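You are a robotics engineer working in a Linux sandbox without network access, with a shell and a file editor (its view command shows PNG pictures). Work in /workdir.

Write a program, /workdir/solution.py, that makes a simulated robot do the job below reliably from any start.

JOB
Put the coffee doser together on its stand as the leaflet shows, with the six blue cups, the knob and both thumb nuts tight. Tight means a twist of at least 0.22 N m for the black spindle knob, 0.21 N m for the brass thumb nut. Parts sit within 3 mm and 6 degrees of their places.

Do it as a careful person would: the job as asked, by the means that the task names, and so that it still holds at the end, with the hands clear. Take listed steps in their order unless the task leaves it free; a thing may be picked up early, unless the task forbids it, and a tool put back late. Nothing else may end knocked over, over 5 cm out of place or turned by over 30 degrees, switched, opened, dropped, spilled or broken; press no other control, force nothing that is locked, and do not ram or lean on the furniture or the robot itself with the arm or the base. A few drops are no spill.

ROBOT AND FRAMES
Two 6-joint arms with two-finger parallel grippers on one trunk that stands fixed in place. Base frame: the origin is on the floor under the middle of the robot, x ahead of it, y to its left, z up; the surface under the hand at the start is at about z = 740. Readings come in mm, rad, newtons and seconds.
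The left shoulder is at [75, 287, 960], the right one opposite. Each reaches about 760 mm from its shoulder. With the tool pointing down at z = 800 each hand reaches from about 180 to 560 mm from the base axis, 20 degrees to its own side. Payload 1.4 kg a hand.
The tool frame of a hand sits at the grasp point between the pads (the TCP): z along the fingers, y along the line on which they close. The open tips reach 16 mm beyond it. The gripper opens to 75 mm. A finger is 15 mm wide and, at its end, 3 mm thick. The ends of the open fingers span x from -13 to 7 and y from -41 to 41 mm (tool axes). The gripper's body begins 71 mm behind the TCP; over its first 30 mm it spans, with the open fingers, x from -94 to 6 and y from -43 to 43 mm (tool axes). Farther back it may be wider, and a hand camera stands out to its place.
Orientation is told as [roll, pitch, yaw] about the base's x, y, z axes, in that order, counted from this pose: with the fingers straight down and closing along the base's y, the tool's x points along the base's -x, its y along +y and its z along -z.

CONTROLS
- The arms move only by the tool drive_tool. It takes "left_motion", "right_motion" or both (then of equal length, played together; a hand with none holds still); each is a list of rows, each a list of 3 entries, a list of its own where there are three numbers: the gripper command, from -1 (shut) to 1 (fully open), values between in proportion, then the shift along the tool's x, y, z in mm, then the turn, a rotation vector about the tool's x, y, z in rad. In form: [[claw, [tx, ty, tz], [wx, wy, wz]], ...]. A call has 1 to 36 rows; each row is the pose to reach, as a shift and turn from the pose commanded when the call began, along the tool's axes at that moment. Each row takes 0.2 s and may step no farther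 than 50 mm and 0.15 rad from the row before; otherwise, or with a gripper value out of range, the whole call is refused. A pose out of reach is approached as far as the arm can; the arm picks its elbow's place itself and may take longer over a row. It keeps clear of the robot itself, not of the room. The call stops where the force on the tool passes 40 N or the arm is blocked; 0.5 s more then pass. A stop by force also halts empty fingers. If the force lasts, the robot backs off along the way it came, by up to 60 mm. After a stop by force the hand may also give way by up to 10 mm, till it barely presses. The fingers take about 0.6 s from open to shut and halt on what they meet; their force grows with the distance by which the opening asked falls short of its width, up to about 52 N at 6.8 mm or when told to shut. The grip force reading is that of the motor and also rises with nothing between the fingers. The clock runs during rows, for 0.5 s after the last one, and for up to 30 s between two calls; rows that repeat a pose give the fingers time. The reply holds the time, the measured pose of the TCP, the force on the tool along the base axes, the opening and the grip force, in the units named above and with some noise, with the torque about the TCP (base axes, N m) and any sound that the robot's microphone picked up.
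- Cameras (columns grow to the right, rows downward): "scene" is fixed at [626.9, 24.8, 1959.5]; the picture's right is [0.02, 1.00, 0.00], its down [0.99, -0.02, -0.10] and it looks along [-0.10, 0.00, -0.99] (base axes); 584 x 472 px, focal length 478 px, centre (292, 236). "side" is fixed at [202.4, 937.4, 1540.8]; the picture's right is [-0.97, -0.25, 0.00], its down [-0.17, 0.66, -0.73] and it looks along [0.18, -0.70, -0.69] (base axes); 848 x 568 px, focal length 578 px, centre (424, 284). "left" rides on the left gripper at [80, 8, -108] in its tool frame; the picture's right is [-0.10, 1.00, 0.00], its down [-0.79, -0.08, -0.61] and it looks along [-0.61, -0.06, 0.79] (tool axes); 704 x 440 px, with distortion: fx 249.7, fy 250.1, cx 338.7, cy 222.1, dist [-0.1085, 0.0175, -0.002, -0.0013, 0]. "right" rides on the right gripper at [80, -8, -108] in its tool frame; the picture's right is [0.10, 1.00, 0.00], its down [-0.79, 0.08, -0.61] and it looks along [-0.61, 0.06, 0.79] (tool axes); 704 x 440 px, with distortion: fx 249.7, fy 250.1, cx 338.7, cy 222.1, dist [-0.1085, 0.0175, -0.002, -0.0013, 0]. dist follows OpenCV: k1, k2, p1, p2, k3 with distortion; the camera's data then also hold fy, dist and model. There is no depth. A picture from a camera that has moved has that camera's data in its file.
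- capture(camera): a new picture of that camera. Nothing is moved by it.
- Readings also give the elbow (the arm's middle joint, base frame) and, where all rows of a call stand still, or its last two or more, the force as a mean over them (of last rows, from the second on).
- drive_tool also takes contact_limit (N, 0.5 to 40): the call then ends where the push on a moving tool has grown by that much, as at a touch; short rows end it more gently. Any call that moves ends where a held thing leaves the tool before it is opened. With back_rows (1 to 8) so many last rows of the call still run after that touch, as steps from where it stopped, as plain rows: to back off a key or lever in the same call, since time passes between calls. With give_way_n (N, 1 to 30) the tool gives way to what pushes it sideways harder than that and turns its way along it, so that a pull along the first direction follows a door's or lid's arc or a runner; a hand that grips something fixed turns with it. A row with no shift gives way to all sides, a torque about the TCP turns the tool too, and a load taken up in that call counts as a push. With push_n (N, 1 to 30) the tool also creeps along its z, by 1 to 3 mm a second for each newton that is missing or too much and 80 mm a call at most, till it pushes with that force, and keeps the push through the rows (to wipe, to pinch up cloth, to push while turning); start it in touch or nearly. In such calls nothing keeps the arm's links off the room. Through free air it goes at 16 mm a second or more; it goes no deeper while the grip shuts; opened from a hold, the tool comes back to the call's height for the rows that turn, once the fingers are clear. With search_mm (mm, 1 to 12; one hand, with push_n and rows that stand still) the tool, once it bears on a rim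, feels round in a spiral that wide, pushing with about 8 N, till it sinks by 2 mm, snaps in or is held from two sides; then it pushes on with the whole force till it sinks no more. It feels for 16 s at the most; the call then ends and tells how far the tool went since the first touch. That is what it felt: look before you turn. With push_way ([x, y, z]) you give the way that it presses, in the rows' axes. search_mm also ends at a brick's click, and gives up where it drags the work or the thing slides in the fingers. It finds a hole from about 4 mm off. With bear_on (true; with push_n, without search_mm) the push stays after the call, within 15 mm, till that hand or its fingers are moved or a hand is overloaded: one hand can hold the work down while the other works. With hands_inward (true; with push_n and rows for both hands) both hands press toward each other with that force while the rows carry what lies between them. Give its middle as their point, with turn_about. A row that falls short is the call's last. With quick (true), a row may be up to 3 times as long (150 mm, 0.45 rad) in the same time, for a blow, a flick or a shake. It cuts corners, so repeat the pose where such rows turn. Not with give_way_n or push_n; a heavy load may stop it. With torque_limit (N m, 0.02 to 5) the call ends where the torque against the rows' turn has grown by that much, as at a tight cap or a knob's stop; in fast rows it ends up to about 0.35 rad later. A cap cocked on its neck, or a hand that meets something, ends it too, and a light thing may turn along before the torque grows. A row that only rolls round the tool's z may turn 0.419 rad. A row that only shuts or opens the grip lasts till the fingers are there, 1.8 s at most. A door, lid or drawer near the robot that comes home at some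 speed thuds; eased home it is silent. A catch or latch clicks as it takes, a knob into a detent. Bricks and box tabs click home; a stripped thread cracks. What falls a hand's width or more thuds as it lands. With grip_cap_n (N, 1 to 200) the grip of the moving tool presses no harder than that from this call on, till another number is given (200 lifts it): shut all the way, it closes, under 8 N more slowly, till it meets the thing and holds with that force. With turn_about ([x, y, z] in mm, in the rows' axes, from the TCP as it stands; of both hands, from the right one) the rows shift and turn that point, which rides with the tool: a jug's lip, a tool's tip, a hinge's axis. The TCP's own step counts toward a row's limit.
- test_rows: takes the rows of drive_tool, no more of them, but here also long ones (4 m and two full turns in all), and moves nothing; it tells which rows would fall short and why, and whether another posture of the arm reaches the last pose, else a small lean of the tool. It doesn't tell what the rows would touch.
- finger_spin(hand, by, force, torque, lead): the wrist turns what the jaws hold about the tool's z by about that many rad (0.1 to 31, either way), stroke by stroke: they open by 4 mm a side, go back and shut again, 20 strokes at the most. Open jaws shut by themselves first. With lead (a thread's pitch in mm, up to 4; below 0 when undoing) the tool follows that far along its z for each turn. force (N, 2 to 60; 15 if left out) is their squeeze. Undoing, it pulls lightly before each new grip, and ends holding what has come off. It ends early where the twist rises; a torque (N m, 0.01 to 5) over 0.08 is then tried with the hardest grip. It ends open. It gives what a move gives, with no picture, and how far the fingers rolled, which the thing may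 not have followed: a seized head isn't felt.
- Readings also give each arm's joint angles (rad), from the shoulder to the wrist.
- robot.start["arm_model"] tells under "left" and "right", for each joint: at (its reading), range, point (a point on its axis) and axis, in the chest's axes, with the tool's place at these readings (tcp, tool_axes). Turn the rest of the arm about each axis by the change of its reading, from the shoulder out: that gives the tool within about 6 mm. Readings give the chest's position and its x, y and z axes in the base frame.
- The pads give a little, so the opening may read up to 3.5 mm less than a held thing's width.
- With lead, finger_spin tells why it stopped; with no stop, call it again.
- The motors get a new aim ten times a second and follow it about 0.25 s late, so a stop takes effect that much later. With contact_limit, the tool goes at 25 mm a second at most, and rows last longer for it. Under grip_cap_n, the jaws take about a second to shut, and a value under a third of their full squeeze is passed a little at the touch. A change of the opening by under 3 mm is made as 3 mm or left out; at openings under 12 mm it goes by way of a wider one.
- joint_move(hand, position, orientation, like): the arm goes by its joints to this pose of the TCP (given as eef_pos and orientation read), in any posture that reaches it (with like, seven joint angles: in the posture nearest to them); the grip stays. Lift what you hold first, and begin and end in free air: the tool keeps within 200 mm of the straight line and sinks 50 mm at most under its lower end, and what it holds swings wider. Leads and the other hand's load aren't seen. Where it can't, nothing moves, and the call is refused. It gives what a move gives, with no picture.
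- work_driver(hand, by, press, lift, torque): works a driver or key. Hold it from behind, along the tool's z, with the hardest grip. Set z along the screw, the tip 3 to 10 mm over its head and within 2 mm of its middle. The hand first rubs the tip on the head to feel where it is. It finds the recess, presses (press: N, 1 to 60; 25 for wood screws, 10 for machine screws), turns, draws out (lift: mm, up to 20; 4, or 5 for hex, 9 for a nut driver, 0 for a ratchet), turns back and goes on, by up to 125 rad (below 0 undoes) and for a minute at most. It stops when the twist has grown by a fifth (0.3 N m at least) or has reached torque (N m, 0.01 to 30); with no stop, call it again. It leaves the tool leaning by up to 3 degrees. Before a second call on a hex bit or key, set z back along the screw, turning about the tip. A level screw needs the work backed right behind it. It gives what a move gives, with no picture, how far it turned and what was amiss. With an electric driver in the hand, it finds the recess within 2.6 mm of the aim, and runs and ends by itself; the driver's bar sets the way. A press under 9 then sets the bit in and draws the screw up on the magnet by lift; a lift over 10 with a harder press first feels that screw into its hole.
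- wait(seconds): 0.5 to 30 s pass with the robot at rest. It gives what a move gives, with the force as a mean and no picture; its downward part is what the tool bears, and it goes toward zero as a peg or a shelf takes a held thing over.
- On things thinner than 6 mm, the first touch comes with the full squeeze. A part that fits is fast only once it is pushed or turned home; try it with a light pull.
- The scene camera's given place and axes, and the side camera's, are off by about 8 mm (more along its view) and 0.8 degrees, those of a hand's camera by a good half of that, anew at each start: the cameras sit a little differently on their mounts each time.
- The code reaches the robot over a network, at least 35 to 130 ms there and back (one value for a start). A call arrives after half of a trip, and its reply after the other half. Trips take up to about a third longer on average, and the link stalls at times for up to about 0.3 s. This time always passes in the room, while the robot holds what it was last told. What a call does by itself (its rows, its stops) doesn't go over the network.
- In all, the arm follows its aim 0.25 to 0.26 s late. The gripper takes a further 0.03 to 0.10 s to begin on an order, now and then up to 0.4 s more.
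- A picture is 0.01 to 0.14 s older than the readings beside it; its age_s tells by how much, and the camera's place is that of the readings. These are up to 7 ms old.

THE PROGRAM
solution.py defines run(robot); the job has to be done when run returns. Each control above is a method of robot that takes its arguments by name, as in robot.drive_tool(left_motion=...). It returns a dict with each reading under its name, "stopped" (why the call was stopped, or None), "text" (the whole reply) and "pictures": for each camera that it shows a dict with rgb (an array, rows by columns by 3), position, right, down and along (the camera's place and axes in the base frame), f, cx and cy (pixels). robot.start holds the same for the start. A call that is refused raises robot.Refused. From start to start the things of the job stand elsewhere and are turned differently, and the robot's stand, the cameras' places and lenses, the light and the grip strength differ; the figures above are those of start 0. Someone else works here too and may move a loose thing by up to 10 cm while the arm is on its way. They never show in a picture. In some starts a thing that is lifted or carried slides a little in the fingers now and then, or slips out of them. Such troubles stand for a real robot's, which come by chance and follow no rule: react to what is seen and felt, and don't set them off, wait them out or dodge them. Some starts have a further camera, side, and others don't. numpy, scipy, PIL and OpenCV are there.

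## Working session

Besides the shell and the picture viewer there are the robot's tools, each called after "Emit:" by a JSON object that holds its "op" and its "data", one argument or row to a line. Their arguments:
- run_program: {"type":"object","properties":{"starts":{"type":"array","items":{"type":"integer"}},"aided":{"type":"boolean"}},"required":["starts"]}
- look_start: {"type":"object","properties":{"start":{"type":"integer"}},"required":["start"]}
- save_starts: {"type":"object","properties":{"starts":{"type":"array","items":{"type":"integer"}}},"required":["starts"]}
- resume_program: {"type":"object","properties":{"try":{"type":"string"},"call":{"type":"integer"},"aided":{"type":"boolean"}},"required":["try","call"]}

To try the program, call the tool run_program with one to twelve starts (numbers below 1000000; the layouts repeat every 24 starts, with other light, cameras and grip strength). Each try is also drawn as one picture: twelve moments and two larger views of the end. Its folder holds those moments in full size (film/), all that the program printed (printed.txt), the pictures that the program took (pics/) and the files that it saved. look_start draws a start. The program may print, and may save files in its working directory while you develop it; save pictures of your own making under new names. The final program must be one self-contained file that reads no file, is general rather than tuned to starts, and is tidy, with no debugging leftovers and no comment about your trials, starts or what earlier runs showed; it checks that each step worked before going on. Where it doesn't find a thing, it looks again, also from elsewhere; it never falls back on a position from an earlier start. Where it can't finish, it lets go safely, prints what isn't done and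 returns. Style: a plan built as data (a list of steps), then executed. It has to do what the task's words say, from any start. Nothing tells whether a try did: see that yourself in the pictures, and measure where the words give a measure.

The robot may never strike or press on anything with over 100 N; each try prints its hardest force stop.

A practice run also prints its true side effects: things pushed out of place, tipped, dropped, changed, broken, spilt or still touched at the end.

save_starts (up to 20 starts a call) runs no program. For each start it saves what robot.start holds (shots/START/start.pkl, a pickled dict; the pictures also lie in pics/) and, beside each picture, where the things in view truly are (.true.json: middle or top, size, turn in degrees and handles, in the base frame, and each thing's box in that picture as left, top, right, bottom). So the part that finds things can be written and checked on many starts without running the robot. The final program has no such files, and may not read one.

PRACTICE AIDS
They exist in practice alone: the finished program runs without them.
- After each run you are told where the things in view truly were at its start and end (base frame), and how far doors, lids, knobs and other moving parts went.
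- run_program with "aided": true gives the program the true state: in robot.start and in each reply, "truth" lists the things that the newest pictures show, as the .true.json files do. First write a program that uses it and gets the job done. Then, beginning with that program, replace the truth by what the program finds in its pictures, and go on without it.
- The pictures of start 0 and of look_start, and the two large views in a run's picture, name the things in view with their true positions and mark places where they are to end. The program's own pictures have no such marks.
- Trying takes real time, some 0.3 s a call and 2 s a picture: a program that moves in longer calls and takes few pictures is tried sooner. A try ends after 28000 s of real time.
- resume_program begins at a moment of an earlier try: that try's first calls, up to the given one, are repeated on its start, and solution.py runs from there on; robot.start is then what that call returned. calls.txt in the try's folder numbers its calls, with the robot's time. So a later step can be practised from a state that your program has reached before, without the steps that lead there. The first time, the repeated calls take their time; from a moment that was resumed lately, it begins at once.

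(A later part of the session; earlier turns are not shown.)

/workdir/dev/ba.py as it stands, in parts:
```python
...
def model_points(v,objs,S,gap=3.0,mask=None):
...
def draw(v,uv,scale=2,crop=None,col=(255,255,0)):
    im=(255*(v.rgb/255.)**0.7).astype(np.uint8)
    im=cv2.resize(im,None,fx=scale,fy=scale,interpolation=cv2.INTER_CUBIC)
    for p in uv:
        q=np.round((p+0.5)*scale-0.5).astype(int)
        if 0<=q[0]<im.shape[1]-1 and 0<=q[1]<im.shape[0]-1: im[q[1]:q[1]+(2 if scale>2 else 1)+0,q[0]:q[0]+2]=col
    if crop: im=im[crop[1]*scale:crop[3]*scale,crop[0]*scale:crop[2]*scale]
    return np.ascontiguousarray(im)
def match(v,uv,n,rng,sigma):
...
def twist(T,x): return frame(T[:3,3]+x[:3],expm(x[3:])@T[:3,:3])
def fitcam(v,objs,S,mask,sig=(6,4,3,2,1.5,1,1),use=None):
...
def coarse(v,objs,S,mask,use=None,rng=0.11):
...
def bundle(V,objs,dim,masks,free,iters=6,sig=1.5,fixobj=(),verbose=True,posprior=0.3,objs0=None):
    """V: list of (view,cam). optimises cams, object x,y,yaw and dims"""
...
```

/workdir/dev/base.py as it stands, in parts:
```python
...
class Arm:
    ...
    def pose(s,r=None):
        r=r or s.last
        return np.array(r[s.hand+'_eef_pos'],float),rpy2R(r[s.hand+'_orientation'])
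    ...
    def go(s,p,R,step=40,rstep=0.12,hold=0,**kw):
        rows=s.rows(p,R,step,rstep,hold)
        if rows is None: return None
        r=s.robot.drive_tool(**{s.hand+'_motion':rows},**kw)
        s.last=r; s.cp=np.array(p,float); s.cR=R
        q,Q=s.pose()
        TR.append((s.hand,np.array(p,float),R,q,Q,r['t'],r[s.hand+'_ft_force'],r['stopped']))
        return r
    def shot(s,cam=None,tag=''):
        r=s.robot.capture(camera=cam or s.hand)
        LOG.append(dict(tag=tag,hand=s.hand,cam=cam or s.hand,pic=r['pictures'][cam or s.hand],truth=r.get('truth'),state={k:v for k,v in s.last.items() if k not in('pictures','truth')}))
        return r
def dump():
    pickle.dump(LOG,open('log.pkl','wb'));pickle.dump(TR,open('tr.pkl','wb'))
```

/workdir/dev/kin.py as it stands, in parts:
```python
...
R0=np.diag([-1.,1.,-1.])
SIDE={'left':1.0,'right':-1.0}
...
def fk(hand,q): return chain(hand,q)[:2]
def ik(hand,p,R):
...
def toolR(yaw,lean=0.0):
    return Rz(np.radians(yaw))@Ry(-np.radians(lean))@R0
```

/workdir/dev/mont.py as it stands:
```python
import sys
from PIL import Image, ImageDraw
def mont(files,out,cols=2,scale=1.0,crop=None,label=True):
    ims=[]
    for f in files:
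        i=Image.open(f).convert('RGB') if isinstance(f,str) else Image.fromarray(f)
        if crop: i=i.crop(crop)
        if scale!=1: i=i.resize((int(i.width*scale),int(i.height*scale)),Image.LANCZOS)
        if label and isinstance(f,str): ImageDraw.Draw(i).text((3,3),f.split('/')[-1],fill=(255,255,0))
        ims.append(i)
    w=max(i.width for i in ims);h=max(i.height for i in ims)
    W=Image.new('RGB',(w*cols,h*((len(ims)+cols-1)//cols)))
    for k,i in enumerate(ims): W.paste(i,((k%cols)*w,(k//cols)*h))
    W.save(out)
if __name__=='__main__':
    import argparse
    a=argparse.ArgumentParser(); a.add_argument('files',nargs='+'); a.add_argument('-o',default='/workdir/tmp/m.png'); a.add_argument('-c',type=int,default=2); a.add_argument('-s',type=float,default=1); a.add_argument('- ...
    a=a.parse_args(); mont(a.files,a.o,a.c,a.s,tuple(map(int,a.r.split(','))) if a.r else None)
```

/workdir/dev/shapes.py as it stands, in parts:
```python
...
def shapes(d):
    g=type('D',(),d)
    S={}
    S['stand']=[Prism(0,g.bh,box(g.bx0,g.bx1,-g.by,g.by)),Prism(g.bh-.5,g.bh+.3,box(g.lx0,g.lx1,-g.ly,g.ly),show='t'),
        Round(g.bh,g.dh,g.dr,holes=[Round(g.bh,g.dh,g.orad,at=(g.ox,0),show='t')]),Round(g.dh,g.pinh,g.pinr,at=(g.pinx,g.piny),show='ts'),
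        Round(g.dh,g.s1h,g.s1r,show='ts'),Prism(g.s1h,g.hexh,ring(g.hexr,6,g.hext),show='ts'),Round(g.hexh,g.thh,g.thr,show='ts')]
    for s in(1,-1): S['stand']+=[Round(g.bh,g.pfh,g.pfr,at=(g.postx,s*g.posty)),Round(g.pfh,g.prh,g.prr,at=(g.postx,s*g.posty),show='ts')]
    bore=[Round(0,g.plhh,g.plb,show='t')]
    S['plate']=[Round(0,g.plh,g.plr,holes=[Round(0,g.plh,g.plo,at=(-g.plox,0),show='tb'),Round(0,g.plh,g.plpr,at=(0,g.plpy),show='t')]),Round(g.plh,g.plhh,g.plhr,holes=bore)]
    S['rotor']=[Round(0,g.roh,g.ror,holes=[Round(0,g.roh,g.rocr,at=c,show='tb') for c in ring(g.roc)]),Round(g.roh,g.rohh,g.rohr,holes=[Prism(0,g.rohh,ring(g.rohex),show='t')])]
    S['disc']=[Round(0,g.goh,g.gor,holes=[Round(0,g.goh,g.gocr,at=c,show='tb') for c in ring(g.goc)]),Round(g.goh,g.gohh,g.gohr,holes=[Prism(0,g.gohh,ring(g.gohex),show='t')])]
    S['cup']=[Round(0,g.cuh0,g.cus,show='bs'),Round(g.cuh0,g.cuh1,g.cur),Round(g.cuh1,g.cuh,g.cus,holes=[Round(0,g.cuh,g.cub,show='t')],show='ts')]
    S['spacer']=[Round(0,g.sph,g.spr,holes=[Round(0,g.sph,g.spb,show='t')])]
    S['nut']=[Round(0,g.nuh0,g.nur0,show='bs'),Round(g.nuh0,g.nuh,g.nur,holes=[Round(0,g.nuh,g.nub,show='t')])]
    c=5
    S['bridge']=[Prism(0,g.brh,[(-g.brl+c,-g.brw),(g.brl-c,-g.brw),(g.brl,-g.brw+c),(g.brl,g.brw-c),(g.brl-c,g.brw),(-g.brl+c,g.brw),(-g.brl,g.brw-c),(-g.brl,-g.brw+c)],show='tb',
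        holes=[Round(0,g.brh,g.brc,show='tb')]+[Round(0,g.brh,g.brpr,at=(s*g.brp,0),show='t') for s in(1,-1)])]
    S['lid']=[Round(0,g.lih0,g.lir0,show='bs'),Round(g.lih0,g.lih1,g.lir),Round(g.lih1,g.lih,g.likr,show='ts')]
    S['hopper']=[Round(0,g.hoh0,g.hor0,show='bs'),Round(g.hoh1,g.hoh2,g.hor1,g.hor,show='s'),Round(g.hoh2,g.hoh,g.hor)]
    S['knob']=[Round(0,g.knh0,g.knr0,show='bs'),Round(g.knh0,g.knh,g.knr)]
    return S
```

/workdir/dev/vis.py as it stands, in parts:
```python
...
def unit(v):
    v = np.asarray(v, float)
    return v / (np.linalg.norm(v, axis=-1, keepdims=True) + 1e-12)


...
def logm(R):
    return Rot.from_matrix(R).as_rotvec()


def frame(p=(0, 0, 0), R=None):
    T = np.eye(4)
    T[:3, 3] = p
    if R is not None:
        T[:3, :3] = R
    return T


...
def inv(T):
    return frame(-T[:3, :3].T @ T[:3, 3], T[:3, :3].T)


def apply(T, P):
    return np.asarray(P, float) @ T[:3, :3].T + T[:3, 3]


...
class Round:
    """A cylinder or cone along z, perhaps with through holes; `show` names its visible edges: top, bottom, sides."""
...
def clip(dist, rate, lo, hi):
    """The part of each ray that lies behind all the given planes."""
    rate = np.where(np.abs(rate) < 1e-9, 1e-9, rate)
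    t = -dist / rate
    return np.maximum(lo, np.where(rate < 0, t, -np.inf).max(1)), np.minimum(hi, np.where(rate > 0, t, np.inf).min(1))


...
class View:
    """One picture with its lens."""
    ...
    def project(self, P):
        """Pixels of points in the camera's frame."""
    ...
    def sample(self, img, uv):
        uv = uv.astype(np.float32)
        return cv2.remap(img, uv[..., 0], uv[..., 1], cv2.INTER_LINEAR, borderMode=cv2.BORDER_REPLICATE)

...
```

```bash
cd /workdir; cat > tmp/g3.py <<'EOF'
import sys;sys.path.insert(0,'dev')
from ba import *
from kin import *
from mont import mont
np.set_printoptions(precision=2,suppress=True,linewidth=170)
def rpy2R(o): return Rot.from_euler('xyz',o).as_matrix()@R0
M0=pickle.load(open('tmp/M0.pkl','rb'))
for h in SIDE: M0[h][:3,3]=[80,8*SIDE[h],-108]
G=[]
for s in range(24):
    d=pickle.load(open(f'shots/{s}/start.pkl','rb'))
    for h in SIDE:
        v=View(d['pictures'][h]); M=inv(frame(d[h+'_eef_pos'],rpy2R(d[h+'_orientation'])))@v.given
        G.append(dict(h=h,views=[(v,d[h+'_finger_gap'])],given=M,M=M0[h].copy(),s=s))
L=pickle.load(open('runs/005_start0/log.pkl','rb'))
G[0]['views']+=[(View(L[i]['pic']),L[i]['state']['left_finger_gap']) for i in range(4)]
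par=np.array([6,2,16, 7,6,-15, 6,23,-52, 6,23,-61, 6,0,16, -6,0,15, -48,0,-37.])
def pts(par,gap):
    V=par.reshape(-1,3);P=[];T=[]
    for s in(1,-1):
        W=V*[1,s,1]+[0,s*gap/2,0]
        for a,b,n in[(0,1,12),(1,2,20),(2,3,3),(4,0,2),(4,5,4),(5,6,22)]:
            if gap<40 and a>=4 and b!=0: continue
            u=(np.arange(n)[:,None]+.8)/(n+.6);P.append(W[a]+u*(W[b]-W[a]));T.append(np.tile(unit(W[b]-W[a]),(n,1)))
    return np.vstack(P),np.vstack(T)
def ev(v,M,par,gap):
    P,T=pts(par,gap);uv=v.project(apply(inv(M),P));t=unit(v.project(apply(inv(M),P+.1*T))-uv);return P,uv,np.c_[-t[:,1],t[:,0]]
for g in G:
    v,gap=g['views'][0];P,uv,n=ev(v,g['M'],par,gap)
    dark=cv2.GaussianBlur(v.img.mean(2),(0,0),1.0);best=(-9e9,)
    ins=np.sign(((ev(v,g['M'],par,gap)[1]*0+np.where(P[:,1:2]>0,v.project(apply(inv(g['M']),np.array([-5,45.,-30]))),v.project(apply(inv(g['M']),np.array([-5,-45.,-30]))))-uv)*n).sum(1))[:,None]*n
    r=np.arange(-9,9.1,1.5);D=np.array(np.meshgrid(r,r,r)).reshape(3,-1).T
    U=v.project(apply(inv(g['M']),P[None]-D[:,None]))
    sc=np.clip(v.sample(dark,U-2*ins)-v.sample(dark,U+2*ins),-.3,.5).mean(1)
    g['M'][:3,3]+=D[sc.argmax()]
for sig in (3,3,2,2,2,1.5,1.5,1,1,1,1):
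    N=len(par)+6*len(G);Hs=np.zeros((N,N));b=np.zeros(N);tot=[]
    for k,g in enumerate(G):
        for v,gap in g['views']:
            P,uv,n=ev(v,g['M'],par,gap);r,w=match(v,uv,n,np.ceil(2.5*sig),sig)
            J=[((ev(v,g['M'],par+e,gap)[1]-uv)*n).sum(1)/1e-4 for e in np.eye(len(par))*1e-4]+[((ev(v,twist(g['M'],e),par,gap)[1]-uv)*n).sum(1)/1e-4 for e in np.eye(6)*1e-4]
            J=np.array(J);c=list(range(len(par)))+list(range(len(par)+6*k,len(par)+6*k+6));Hs[np.ix_(c,c)]+=(J*w)@J.T;b[c]+=(J*w)@r;tot.append(np.c_[r,w])
        c=np.arange(6)+len(par)+6*k;pw=np.r_[[1/9.]*3,[1/.005**2]*3]*0.5
        Hs[c,c]+=pw;b[c]+=pw*np.r_[M0[g['h']][:3,3]-g['M'][:3,3],logm(M0[g['h']][:3,:3]@g['M'][:3,:3].T)]
    reg=np.r_[np.full(len(par),3.),np.zeros(6*len(G))];reg[[13,16,19]]=1e9
    x=np.linalg.solve(Hs+np.diag(reg),b);par=par+x[:len(par)]
    for k,g in enumerate(G): g['M']=twist(g['M'],x[len(par)+6*k:][:6])
    tot=np.vstack(tot)
print('rms %.3f w %.3f'%(np.sqrt((tot[:,0]**2*tot[:,1]).sum()/tot[:,1].sum()),tot[:,1].mean()));print(par.reshape(-1,3))
A=np.array([np.r_[g['M'][:3,3]-M0[g['h']][:3,3],logm(g['M'][:3,:3]@M0[g['h']][:3,:3].T)*1e3,g['given'][:3,3]-M0[g['h']][:3,3]] for g in G]);print(A[:10]);print(A.std(0),A[::2].mean(0),A[1::2].mean(0))
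mont([draw(v,ev(v,g['M'],par,gap)[1],2,(140,160,540,360)) for g in G[:4] for v,gap in g['views'][-2:]][:4],'tmp/m.png')
EOF
python3 tmp/g3.py
```

```text
rms 0.302 w 0.830
[[  6.37   1.91  13.02]
 [  7.23   6.25 -14.65]
 [  7.88  20.58 -50.61]
 [ 12.23  18.34 -58.81]
 [  4.71  -0.    14.89]
 [ -7.86  -0.    14.4 ]
 [-44.28   0.   -39.81]]
[[ -0.5    2.54  -1.54  -6.04   1.51   0.12  -0.44  -0.85   0.39]
 [ -2.8   -0.35   3.22  -0.93   0.68  -3.02   0.56  -0.55  -0.47]
 [  2.56   2.39   2.17   0.61   7.44   3.37  -1.03  -0.4    0.5 ]
 [ -1.07  -0.24  -2.92   5.85   3.4   -3.68   0.67  -0.89  -0.33]
 [  4.14  -0.06   0.39 -11.43   6.68   5.47  -0.91  -0.35   0.6 ]
 [ -1.03   0.98  -1.32   0.02  -4.52  -2.69  -0.05  -1.17  -0.75]
 [ -1.71   3.02   5.83  -3.1    0.62   1.77   0.38  -0.92   0.63]
 [ -0.25   4.28   2.19  -8.14  -1.86  -7.52   0.41   1.28  -0.79]
 [ -1.58  -2.97   5.61   0.36  -3.48   6.23  -0.54  -0.75   0.58]
 [ -5.03  -0.61   5.08  -5.71  -3.21   1.14   0.85  -0.48  -0.64]]
[3.63 2.66 4.81 4.12 3.69 3.87 1.17 0.8  1.12] [-0.54  0.56  0.12 -2.18  0.3   2.89 -0.3  -0.24  0.54] [-0.72 -0.32 -0.03 -0.52 -0.58 -2.67 -0.33  0.07 -0.2 ]
```

View /workdir/tmp/m.png

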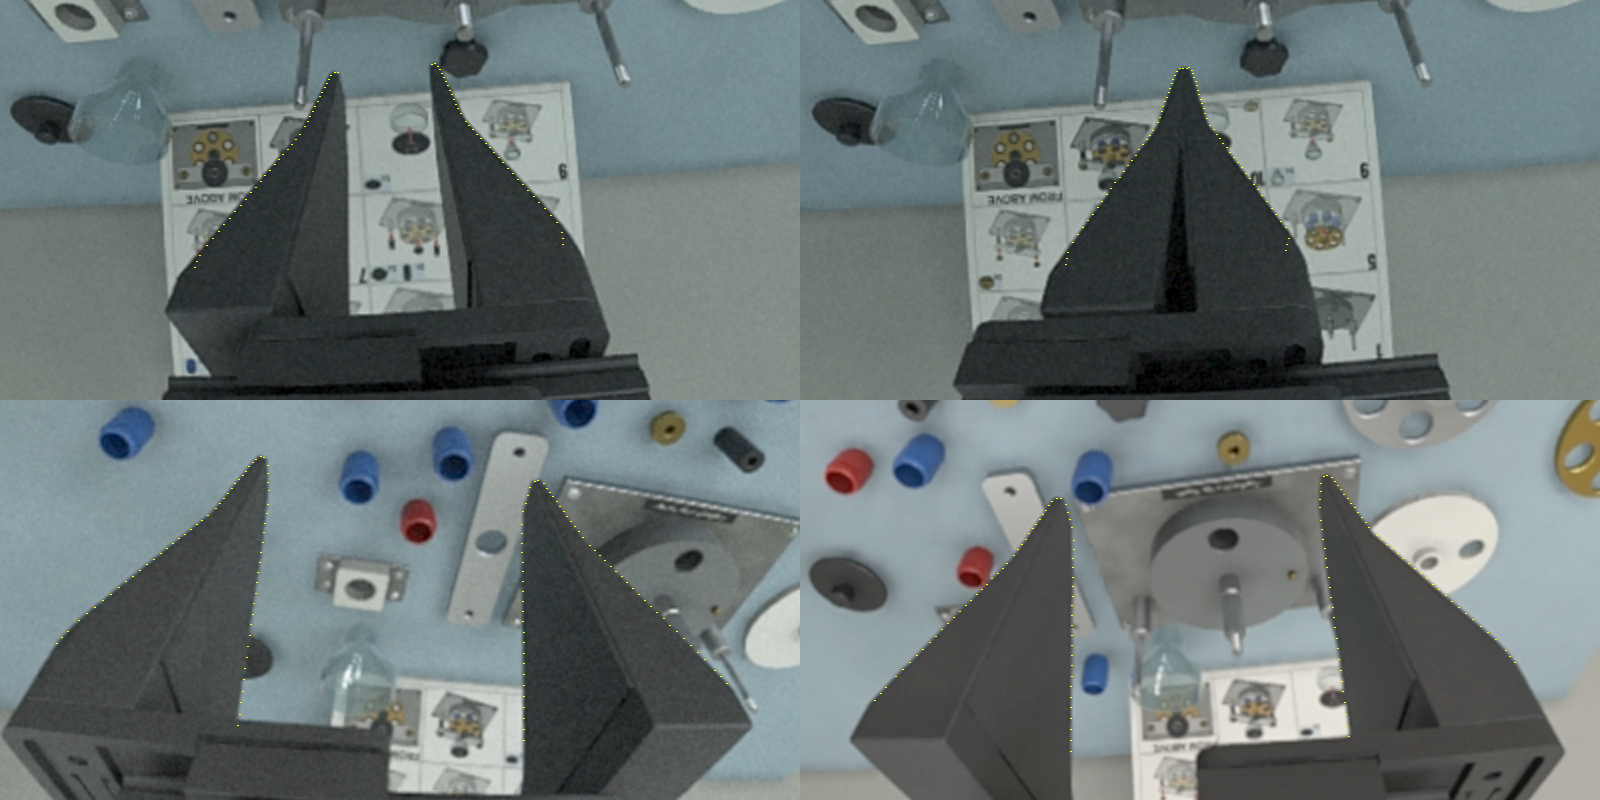

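```bash
cd /workdir
cat dev/kin.py dev/base.py > solution.py; cat >> solution.py <<'EOF'
def run(robot):
    L=Arm(robot,'left',robot.start); R=Arm(robot,'right',robot.start)
    R.go([330,-300,1000],toolR(0,10))
    D=[]
    def cmd(q,**k):
        L.go(*fk('left',q),**k); D.append((q.copy(),L.q(),L.pose(),L.last['left_ft_force'],L.last['left_moment']))
    L.go([520,200,920],toolR(-10,25),hold=2)
    rs=np.random.RandomState(0)
    q0=ik('left',L.cp,L.cR); q=q0.copy()
    for k in range(40):
        q=q0+(k if k<15 else 30-k)*0.003*np.ones(6)*(1 if k<30 else 2); cmd(q)
    for k in range(60):
        q=q+rs.randn(6)*rs.choice([0.004,0.01,0.025])-0.1*(q-q0)
        cmd(q,hold=rs.choice([0,0,2]))
    pickle.dump(D,open('d.pkl','wb'))
EOF
```

```text
(no output)
```

Emit:
{"op": "run_program", "data": {
  "starts": [12],
  "aided": true
}}

```text
start 12: the program ran to its end; ended at 90 s after 102 calls; force stops 0; side effects: none; picture: runs/006_start12/film.png
truly, at the start (base frame, mm): white wear plate middle [608.0, 250.0, 751.0], turned -70.0 degrees; cup rotor middle [396.0, 248.0, 758.0], turned -96.0 degrees; blue dosing cup middle [342.0, -43.0, 762.0], turned -15.0 degrees; blue dosing cup middle [353.0, -281.0, 762.0], turned -28.0 degrees; blue dosing cup middle [442.0, -410.0, 762.0], turned 9.0 degrees; blue dosing cup middle [520.0, -458.0, 762.0], turned -6.0 degrees; blue dosing cup middle [491.0, -329.0, 762.0], turned 13.0 degrees; blue dosing cup middle [705.0, -189.0, 762.0], turned -64.0 degrees; gold top disc middle [473.0, 447.0, 752.0], turned 86.0 degrees; black spacer middle [338.0, 133.0, 762.0], turned 66.0 degrees; black spacer middle [339.0, 32.0, 762.0], turned -147.0 degrees; hopper bridge middle [543.0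, -167.0, 746.0], turned -2.0 degrees; clear hopper middle [628.0, -285.0, 788.0], turned -90.0 degrees; hopper lid middle [678.0, -437.0, 755.0], turned 135.0 degrees; black spindle knob middle [418.0, -77.0, 751.0], turned 59.0 degrees; brass thumb nut middle [419.0, 0.0, 747.0], turned -115.0 degrees
truly, at the end (base frame, mm): white wear plate middle [608.0, 250.0, 751.0], turned -70.0 degrees; cup rotor middle [396.0, 248.0, 758.0], turned -96.0 degrees; blue dosing cup middle [342.0, -43.0, 762.0], turned -15.0 degrees; blue dosing cup middle [353.0, -281.0, 762.0], turned -28.0 degrees; blue dosing cup middle [442.0, -410.0, 762.0], turned 9.0 degrees; blue dosing cup middle [520.0, -458.0, 762.0], turned -6.0 degrees; blue dosing cup middle [491.0, -329.0, 762.0], turned 13.0 degrees; blue dosing cup middle [705.0, -189.0, 762.0], turned -64.0 degrees; gold top disc middle [473.0, 447.0, 752.0], turned 86.0 degrees; black spacer middle [338.0, 133.0, 762.0], turned 66.0 degrees; black spacer middle [339.0, 32.0, 762.0], turned -147.0 degrees; hopper bridge middle [543.0, -167.0, 746.0], turned -2.0 degrees; clear hopper middle [628.0, -285.0, 788.0], turned -90.0 degrees; hopper lid middle [678.0, -437.0, 755.0], turned 135.0 degrees; black spindle knob middle [418.0, -77.0, 751.0], turned 59.0 degrees; brass thumb nut middle [419.0, 0.0, 747.0], turned -115.0 degrees
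```

```bash
cd /workdir; cat > tmp/f2.py <<'EOF'
import sys;sys.path.insert(0,'dev')
from kin import *
import pickle
np.set_printoptions(precision=1,suppress=True,linewidth=190)
D=pickle.load(open('runs/006_start12/d.pkl','rb'))
C=np.array([d[0] for d in D])*1e3;Q=np.array([d[1] for d in D])*1e3
print('fk-pos',np.std([fk('left',d[1])[0]-d[2][0] for d in D],0),np.mean([fk('left',d[1])[0]-d[2][0] for d in D],0),'rot',np.std([Rot.from_matrix(fk('left',d[1])[1]@d[2][1].T).as_rotvec()*1e3 for d in D],0))
from PIL import Image,ImageDraw
im=Image.new('RGB',(1200,700),'white');d=ImageDraw.Draw(im)
for j in range(6):
    ox,oy=(j%3)*400+200,(j//3)*350+175
    d.line([ox-190,oy,ox+190,oy],fill='grey');d.line([ox,oy-170,ox,oy+170],fill='grey')
    for k in range(-40,41,10): d.line([ox+k*4,oy-4,ox+k*4,oy+4],fill='black');d.line([ox-4,oy+k*4,ox+4,oy+k*4],fill='black')
    for k in range(1,len(C)):
        x=C[k,j]-Q[k-1,j];y=Q[k,j]-Q[k-1,j]
        d.ellipse([ox+x*4-2,oy-y*4-2,ox+x*4+2,oy-y*4+2],fill='red' if k<40 else 'blue')
im.save('tmp/m.png')
print((Q[:31]-C[0]).T.round().astype(int))
EOF
python3 tmp/f2.py
```

```text
fk-pos [0.2 0.3 0.4] [-0.  0.  0.] rot [0.8 1.2 1. ]
[[-1  1  5  5  8  8 15 15 22 24 26 31 33 36 40 43 40 40 40 36 34 33 29 26 24 22 17 17  8  8  3]
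 [-2  0  0  0  3 10 10 13 15 19 20 26 29 29 29 31 34 34 34 34 34 34 33 33 33 31 29 29 26 20 19]
 [ 0  0  0  0  2  5  5 12 14 21 23 26 28 38 40 40 40 40 40 38 33 29 26 26 21 17 16 10 10  7  7]
 [ 5  5  9  9 10 19 19 19 21 21 21 33 40 35 35 40 44 44 42 37 35 35 30 28 17 19 16 16 10  9  5]
 [ 4  4  4  4  8  8 15 15 18 24 22 29 29 32 36 41 39 39 39 36 31 31 27 24 20 20 15 13  6  6  1]
 [ 6  6  7  7  7  7  7 16 16 20 23 30 30 34 35 42 41 41 41 39 34 35 28 30 25 25 20 18  9  9  7]]
```

View /workdir/tmp/m.png

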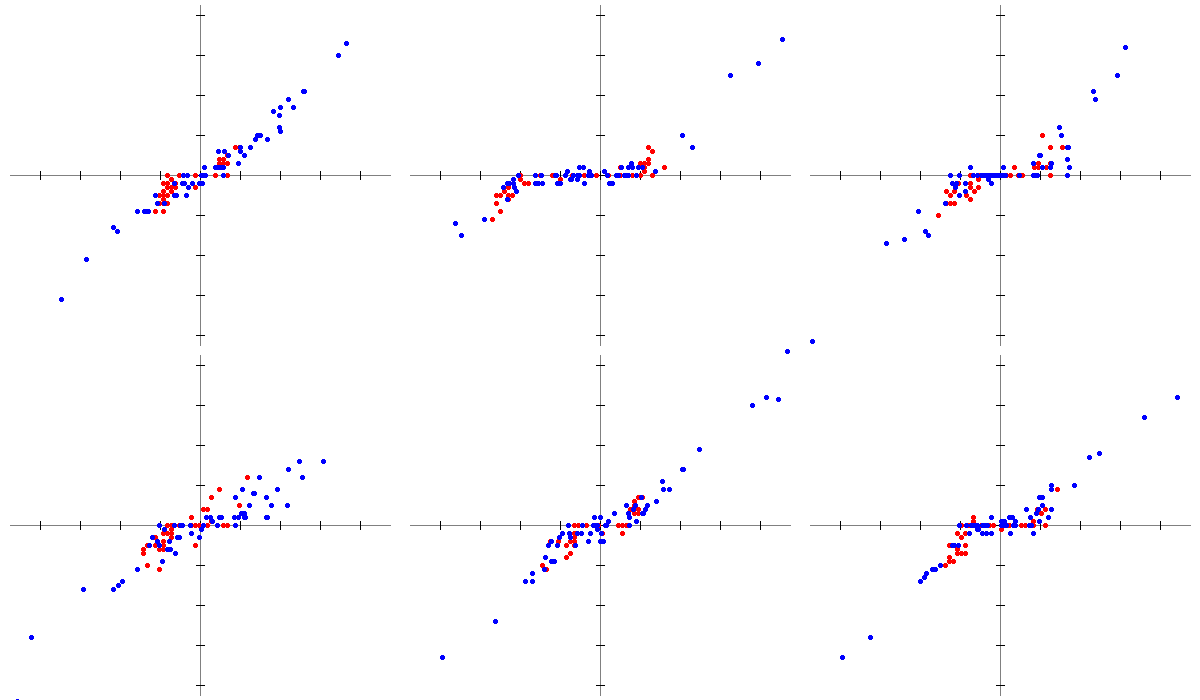

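```bash
cd /workdir; cat dev/kin.py dev/base.py > solution.py; cat >> solution.py <<'EOF'
def run(robot):
    L=Arm(robot,'left',robot.start); R=Arm(robot,'right',robot.start)
    def v(A,p,yaw,lean,shot=True):
        if A.go(p,toolR(yaw,lean),hold=2) and shot: A.shot()
    v(L,[250,450,1000],0,10,False)
    v(R,[350,-200,900],0,20)
    v(R,[420,-320,860],-10,30)
    v(R,[470,-346,830],-10,45)
    v(R,[440,-346,815],0,48)
    v(R,[560,-300,850],0,45)
    v(R,[640,-280,800],10,45)
    v(R,[680,-270,800],0,48)
    v(R,[640,-230,830],25,48)
    v(R,[620,-190,810],45,40)
    v(R,[560,-230,870],30,30,False)
    v(R,[630,-140,870],10,45)
    v(R,[560,-150,920],10,30)
    v(R,[330,-80,900],40,10)
    v(R,[290,-50,790],60,40)
    v(R,[330,-80,900],40,10,False)
    v(R,[250,-350,950],0,10,False)
    v(L,[520,300,930],0,25,False)
    v(L,[620,260,900],-30,40)
    v(L,[610,240,885],-45,45)
    v(L,[500,300,950],0,25,False)
    v(L,[380,130,1000],0,10,False)
    v(R,[330,-120,1000],40,30,False)
    v(R,[370,-20,1090],85,55)
    v(L,[380,130,1000],-70,10,False); R.shot()
    dump()
EOF
```

```text
(no output)
```

Emit:
{"op": "run_program", "data": {
  "starts": [0],
  "aided": true
}}

```text
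start 0: the program ran to its end; ended at 55 s after 42 calls; force stops 0; side effects: none; picture: runs/007_start0/film.png
truly, at the start (base frame, mm): white wear plate middle [558.0, 400.0, 751.0], turned -70.0 degrees; cup rotor middle [357.0, 356.0, 758.0], turned -76.0 degrees; blue dosing cup middle [296.0, 146.0, 762.0], turned -45.0 degrees; blue dosing cup middle [548.0, -260.0, 762.0], turned 94.0 degrees; blue dosing cup middle [447.0, -153.0, 762.0], turned 161.0 degrees; blue dosing cup middle [349.0, -3.0, 762.0], turned -54.0 degrees; blue dosing cup middle [411.0, -82.0, 762.0], turned 4.0 degrees; blue dosing cup middle [439.0, -346.0, 762.0], turned 157.0 degrees; gold top disc middle [513.0, 546.0, 752.0], turned -85.0 degrees; black spacer middle [360.0, 155.0, 762.0], turned 34.0 degrees; black spacer middle [275.0, 75.0, 762.0], turned -4.0 degrees; hopper bridge middle [502.0, -20.0, 746.0], turned 3.0 degrees; clear hopper middle [660.0, -123.0, 782.0], turned -93.0 degrees; hopper lid middle [725.0, -262.0, 755.0], turned -141.0 degrees; black spindle knob middle [667.0, 170.0, 751.0], turned -48.0 degrees; brass thumb nut middle [279.0, -23.0, 747.0], turned 128.0 degrees
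truly, at the end (base frame, mm): white wear plate middle [558.0, 400.0, 751.0], turned -70.0 degrees; cup rotor middle [357.0, 356.0, 758.0], turned -76.0 degrees; blue dosing cup middle [296.0, 146.0, 762.0], turned -45.0 degrees; blue dosing cup middle [548.0, -260.0, 762.0], turned 94.0 degrees; blue dosing cup middle [447.0, -153.0, 762.0], turned 161.0 degrees; blue dosing cup middle [349.0, -3.0, 762.0], turned -54.0 degrees; blue dosing cup middle [411.0, -82.0, 762.0], turned 4.0 degrees; blue dosing cup middle [439.0, -346.0, 762.0], turned 157.0 degrees; gold top disc middle [513.0, 546.0, 752.0], turned -85.0 degrees; black spacer middle [360.0, 155.0, 762.0], turned 34.0 degrees; black spacer middle [275.0, 75.0, 762.0], turned -4.0 degrees; hopper bridge middle [502.0, -20.0, 746.0], turned 3.0 degrees; clear hopper middle [660.0, -123.0, 782.0], turned -93.0 degrees; hopper lid middle [725.0, -262.0, 755.0], turned -141.0 degrees; black spindle knob middle [667.0, 170.0, 751.0], turned -48.0 degrees; brass thumb nut middle [279.0, -23.0, 747.0], turned 128.0 degrees
```

```bash
cd /workdir; cat runs/007_start0/printed.txt; cat > tmp/g4.py <<'EOF'
import sys;sys.path.insert(0,'dev')
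import pickle,numpy as np,cv2
from mont import mont
L=pickle.load(open('runs/007_start0/log.pkl','rb'))
print(len(L))
g=lambda i:(255*np.clip(L[i]['pic']['rgb']/210.,0,1)**0.7).astype(np.uint8)
mont([np.ascontiguousarray(g(i)[20:300,130:570][::-1,::-1]) for i in (3,6,8,12,14,16)],'tmp/m.png',3,1.5)
EOF
python3 tmp/g4.py
```

```text
17
```

View /workdir/tmp/m.png

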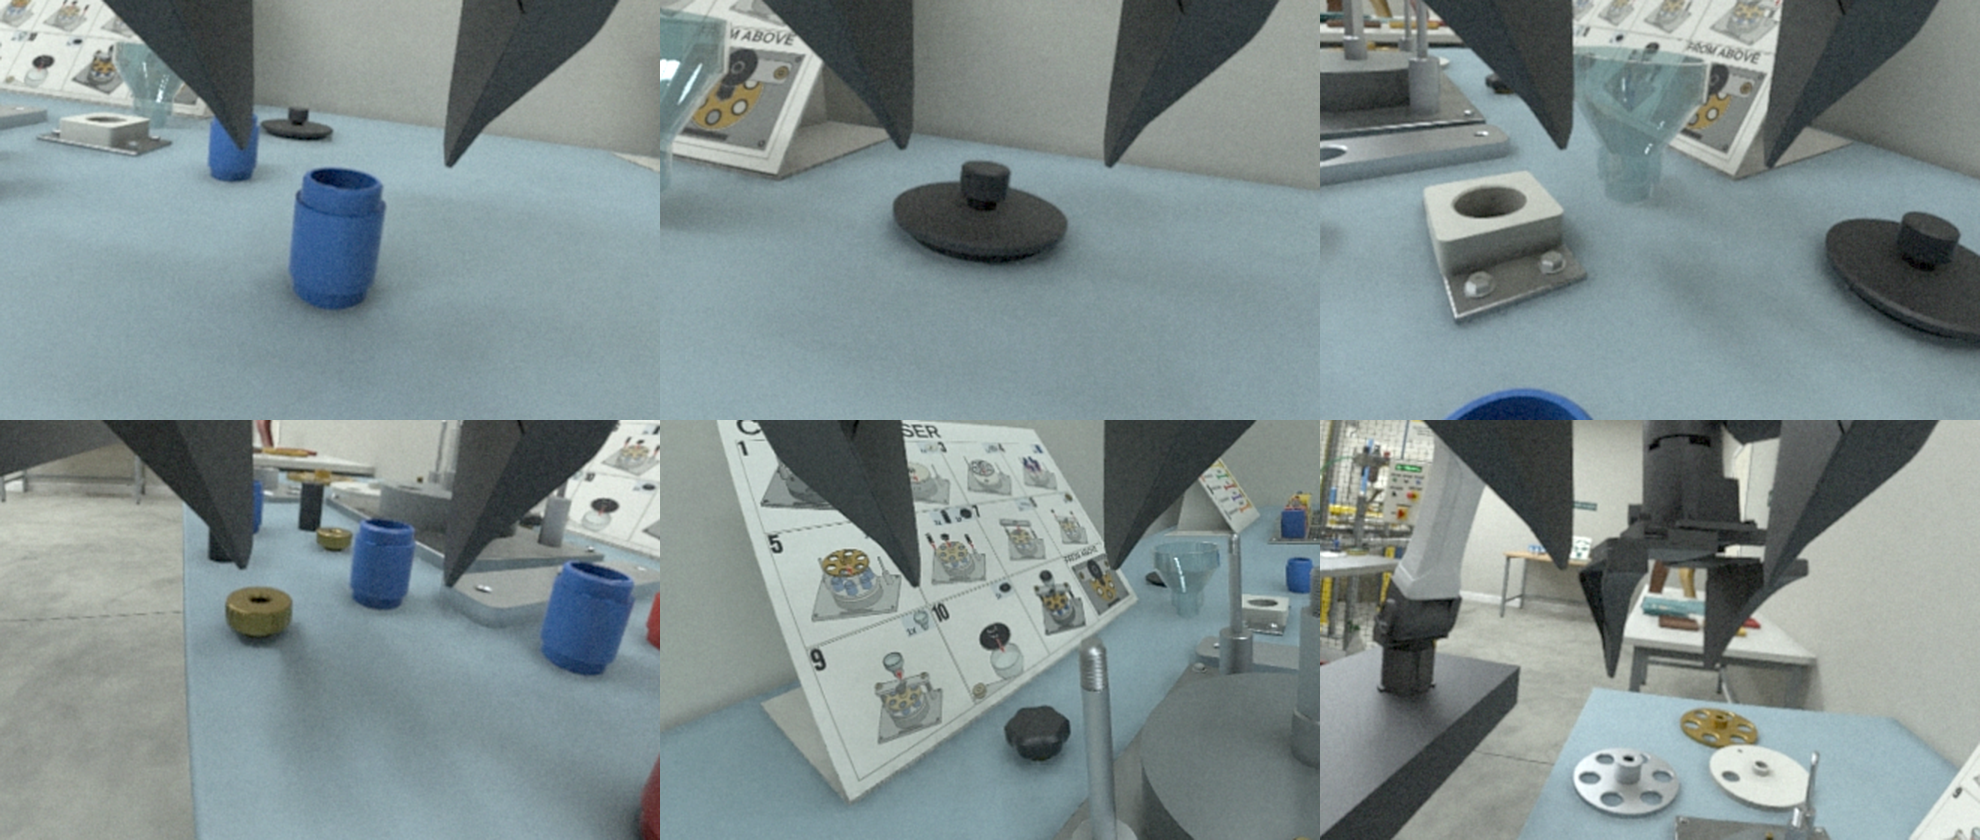

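```bash
cd /workdir; python3 - <<'EOF'
s=open('dev/shapes.py').read()
s=s.replace("S['lid']=[Round(0,g.lih0,g.lir0,show='bs'),Round(g.lih0,g.lih1,g.lir),Round(g.lih1,g.lih,g.likr,show='ts')]","S['lid']=[Round(0,g.lih0,g.lir0,show='bs'),Round(g.lih0,g.lih1,g.lir),Round(g.lih2,g.lih,g.likr)]")
s=s.replace("S['hopper']=[Round(0,g.hoh0,g.hor0,show='bs'),Round(g.hoh1,g.hoh2,g.hor1,g.hor,show='s'),Round(g.hoh2,g.hoh,g.hor)]","S['hopper']=[Round(0,g.hoh0,g.hor0,show='bs'),Round(g.hoh0,g.hoh1,g.hor1,show='tbs'),Round(g.hoh1,g.hoh2,g.hor2,g.hor,show='s'),Round(g.hoh2,g.hoh,g.hor)]")
s=s.replace("S['cup']=[Round(0,g.cuh0,g.cus,show='bs'),Round(g.cuh0,g.cuh1,g.cur),Round(g.cuh1,g.cuh,g.cus,holes=[Round(0,g.cuh,g.cub,show='t')],show='ts')]","S['cup']=[Round(0,g.cuh0,g.cus0,g.cus,show='bs'),Round(g.cuh0,g.cuh1,g.cur),Round(g.cuh1,g.cuh,g.cus,g.cus0,holes=[Round(0,g.cuh,g.cub,show='t')],show='ts')]")
open('dev/shapes.py','w').write(s)
EOF
cat > tmp/b4.py <<'EOF'
import sys;sys.path.insert(0,'dev')
from ba import *
from mont import mont
np.set_printoptions(precision=2,suppress=True,linewidth=170)
L=pickle.load(open('runs/004_start0/log.pkl','rb'));L2=pickle.load(open('runs/007_start0/log.pkl','rb'))
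_,masks=pickle.load(open('tmp/objs.pkl','rb'))
poses,objs,dim=pickle.load(open('tmp/ba2.pkl','rb'))
dim.update(cur=16.5,cus=14.5,cus0=13.8,cuh0=7.5,cuh1=36.5,cub=12,lih2=17,lih0=7.5,lih1=12,lir0=36,lir=42,hor=40,hoh0=12,hor0=14,hor1=18.5,hor2=18.5,hoh1=28,hoh2=66,pinh=53,plhr=13,plb=9.8,s1r=9.3,hexr=9.2,hext=0,nur0=8,nuh0=5,knh0=10,knr=19.5)
S=shapes(dim)
V=[]
for i,T in poses:
    v=View(L[i]['pic']);v.id=i;v.pose=T;V.append((v,L[i]['cam']))
for i,l in enumerate(L2[:15]):
    v=View(l['pic']);v.id=100+i;u=[a for a,c in V if a.id==(29 if l['cam']=='right' else 8)][0];v.pose=v.given@inv(u.given)@u.pose
    coarse(v,objs,S,masks[l['cam']]); w=fitcam(v,objs,S,masks[l['cam']]); 
    if i not in (6,): V.append((v,l['cam']))
free=[k for k in dim if k not in('plr','ror','gor','plhh','rohh','gohh','cuh','sph','brl','brh','lih','hoh','knh','nuh','hext')]
objs0=[(n,T.copy()) for n,T in objs]
for s,it in((1.5,3),(1.0,4),(.7,3)):
    bundle(V,objs,dim,masks,free,it,s,objs0=objs0,posprior=0.5,verbose=False)
print({k:round(float(v),2) for k,v in dim.items()})
pickle.dump(([(v.id,v.pose) for v,c in V],objs,dim),open('tmp/ba3.pkl','wb'))
S=shapes(dim)
def D(i,c,s=4):
    v,cam=[a for a in V if a[0].id==i][0]
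    return np.ascontiguousarray(draw(v,np.vstack([a['uv'] for a in model_points(v,objs,S,3.5,masks[cam])]),s,c)[::-1,::-1])
mont([D(103,(290,80,400,200),5),D(108,(290,150,430,290)),D(112,(330,130,440,230),5),D(114,(230,60,380,210)),D(105,(230,110,380,260)),D(29,(280,30,440,190))],'tmp/m.png',3)
EOF
time python3 tmp/b4.py
```

```text
{'bx0': -94.2, 'bx1': 94.8, 'by': 129.64, 'bh': 11.57, 'dr': 75.86, 'dh': 44.92, 'ox': -52.45, 'orad': 13.58, 'pinx': -0.02, 'piny': 59.99, 'pinr': 3.81, 'pinh': 51.65, 's1r': 9.65, 's1h': 65.33, 'hexr': 10.07, 'hexh': 111.24, 'hext': 0.0, 'thr': 4.64, 'thh': 129.24, 'postx': 51.95, 'posty': 97.06, 'pfr': 10.8, 'pfh': 57.57, 'prr': 3.74, 'prh': 127.95, 'lx0': -91.49, 'lx1': -79.51, 'ly': 49.79, 'plr': 78.0, 'plh': 9.83, 'plhr': 9.65, 'plhh': 22.0, 'plb': 9.57, 'plo': 13.63, 'plox': 52.62, 'plpy': 60.15, 'plpr': 4.07, 'ror': 74.0, 'roh': 7.72, 'rohr': 18.9, 'rohh': 36.0, 'rohex': 9.23, 'roc': 51.98, 'rocr': 15.32, 'gor': 74.0, 'goh': 6.71, 'gohr': 15.66, 'gohh': 24.0, 'gohex': 8.99, 'goc': 52.12, 'gocr': 15.16, 'cur': 15.73, 'cus': 16.5, 'cuh0': 3.07, 'cuh1': 35.32, 'cuh': 44.0, 'cub': 11.77, 'spr': 10.45, 'sph': 45.0, 'spb': 4.16, 'nur': 13.76, 'nuh': 15.0, 'nuh0': 5.57, 'nur0': 8.03, 'nub': 4.09, 'brl': 114.0, 'brw': 23.22, 'brh': 12.0, 'brc': 14.84, 'brp': 96.75, 'brpr': 4.04, 'lir': 41.48, 'lih0': 7.02, 'lih1': 10.08, 'lir0': 33.61, 'likr': 11.2, 'lih': 31.0, 'hor': 39.75, 'hoh': 84.0, 'hoh2': 63.36, 'hoh1': 31.67, 'hor1': 18.63, 'hor0': 12.93, 'hoh0': 13.6, 'knr': 18.8, 'knh': 22.0, 'knh0': 8.5, 'knr0': 10.27, 'cus0': 11.78, 'lih2': 18.32, 'hor2': 15.4}
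real	1m7.153s
user	1m39.618s
sys	0m0.667s
```

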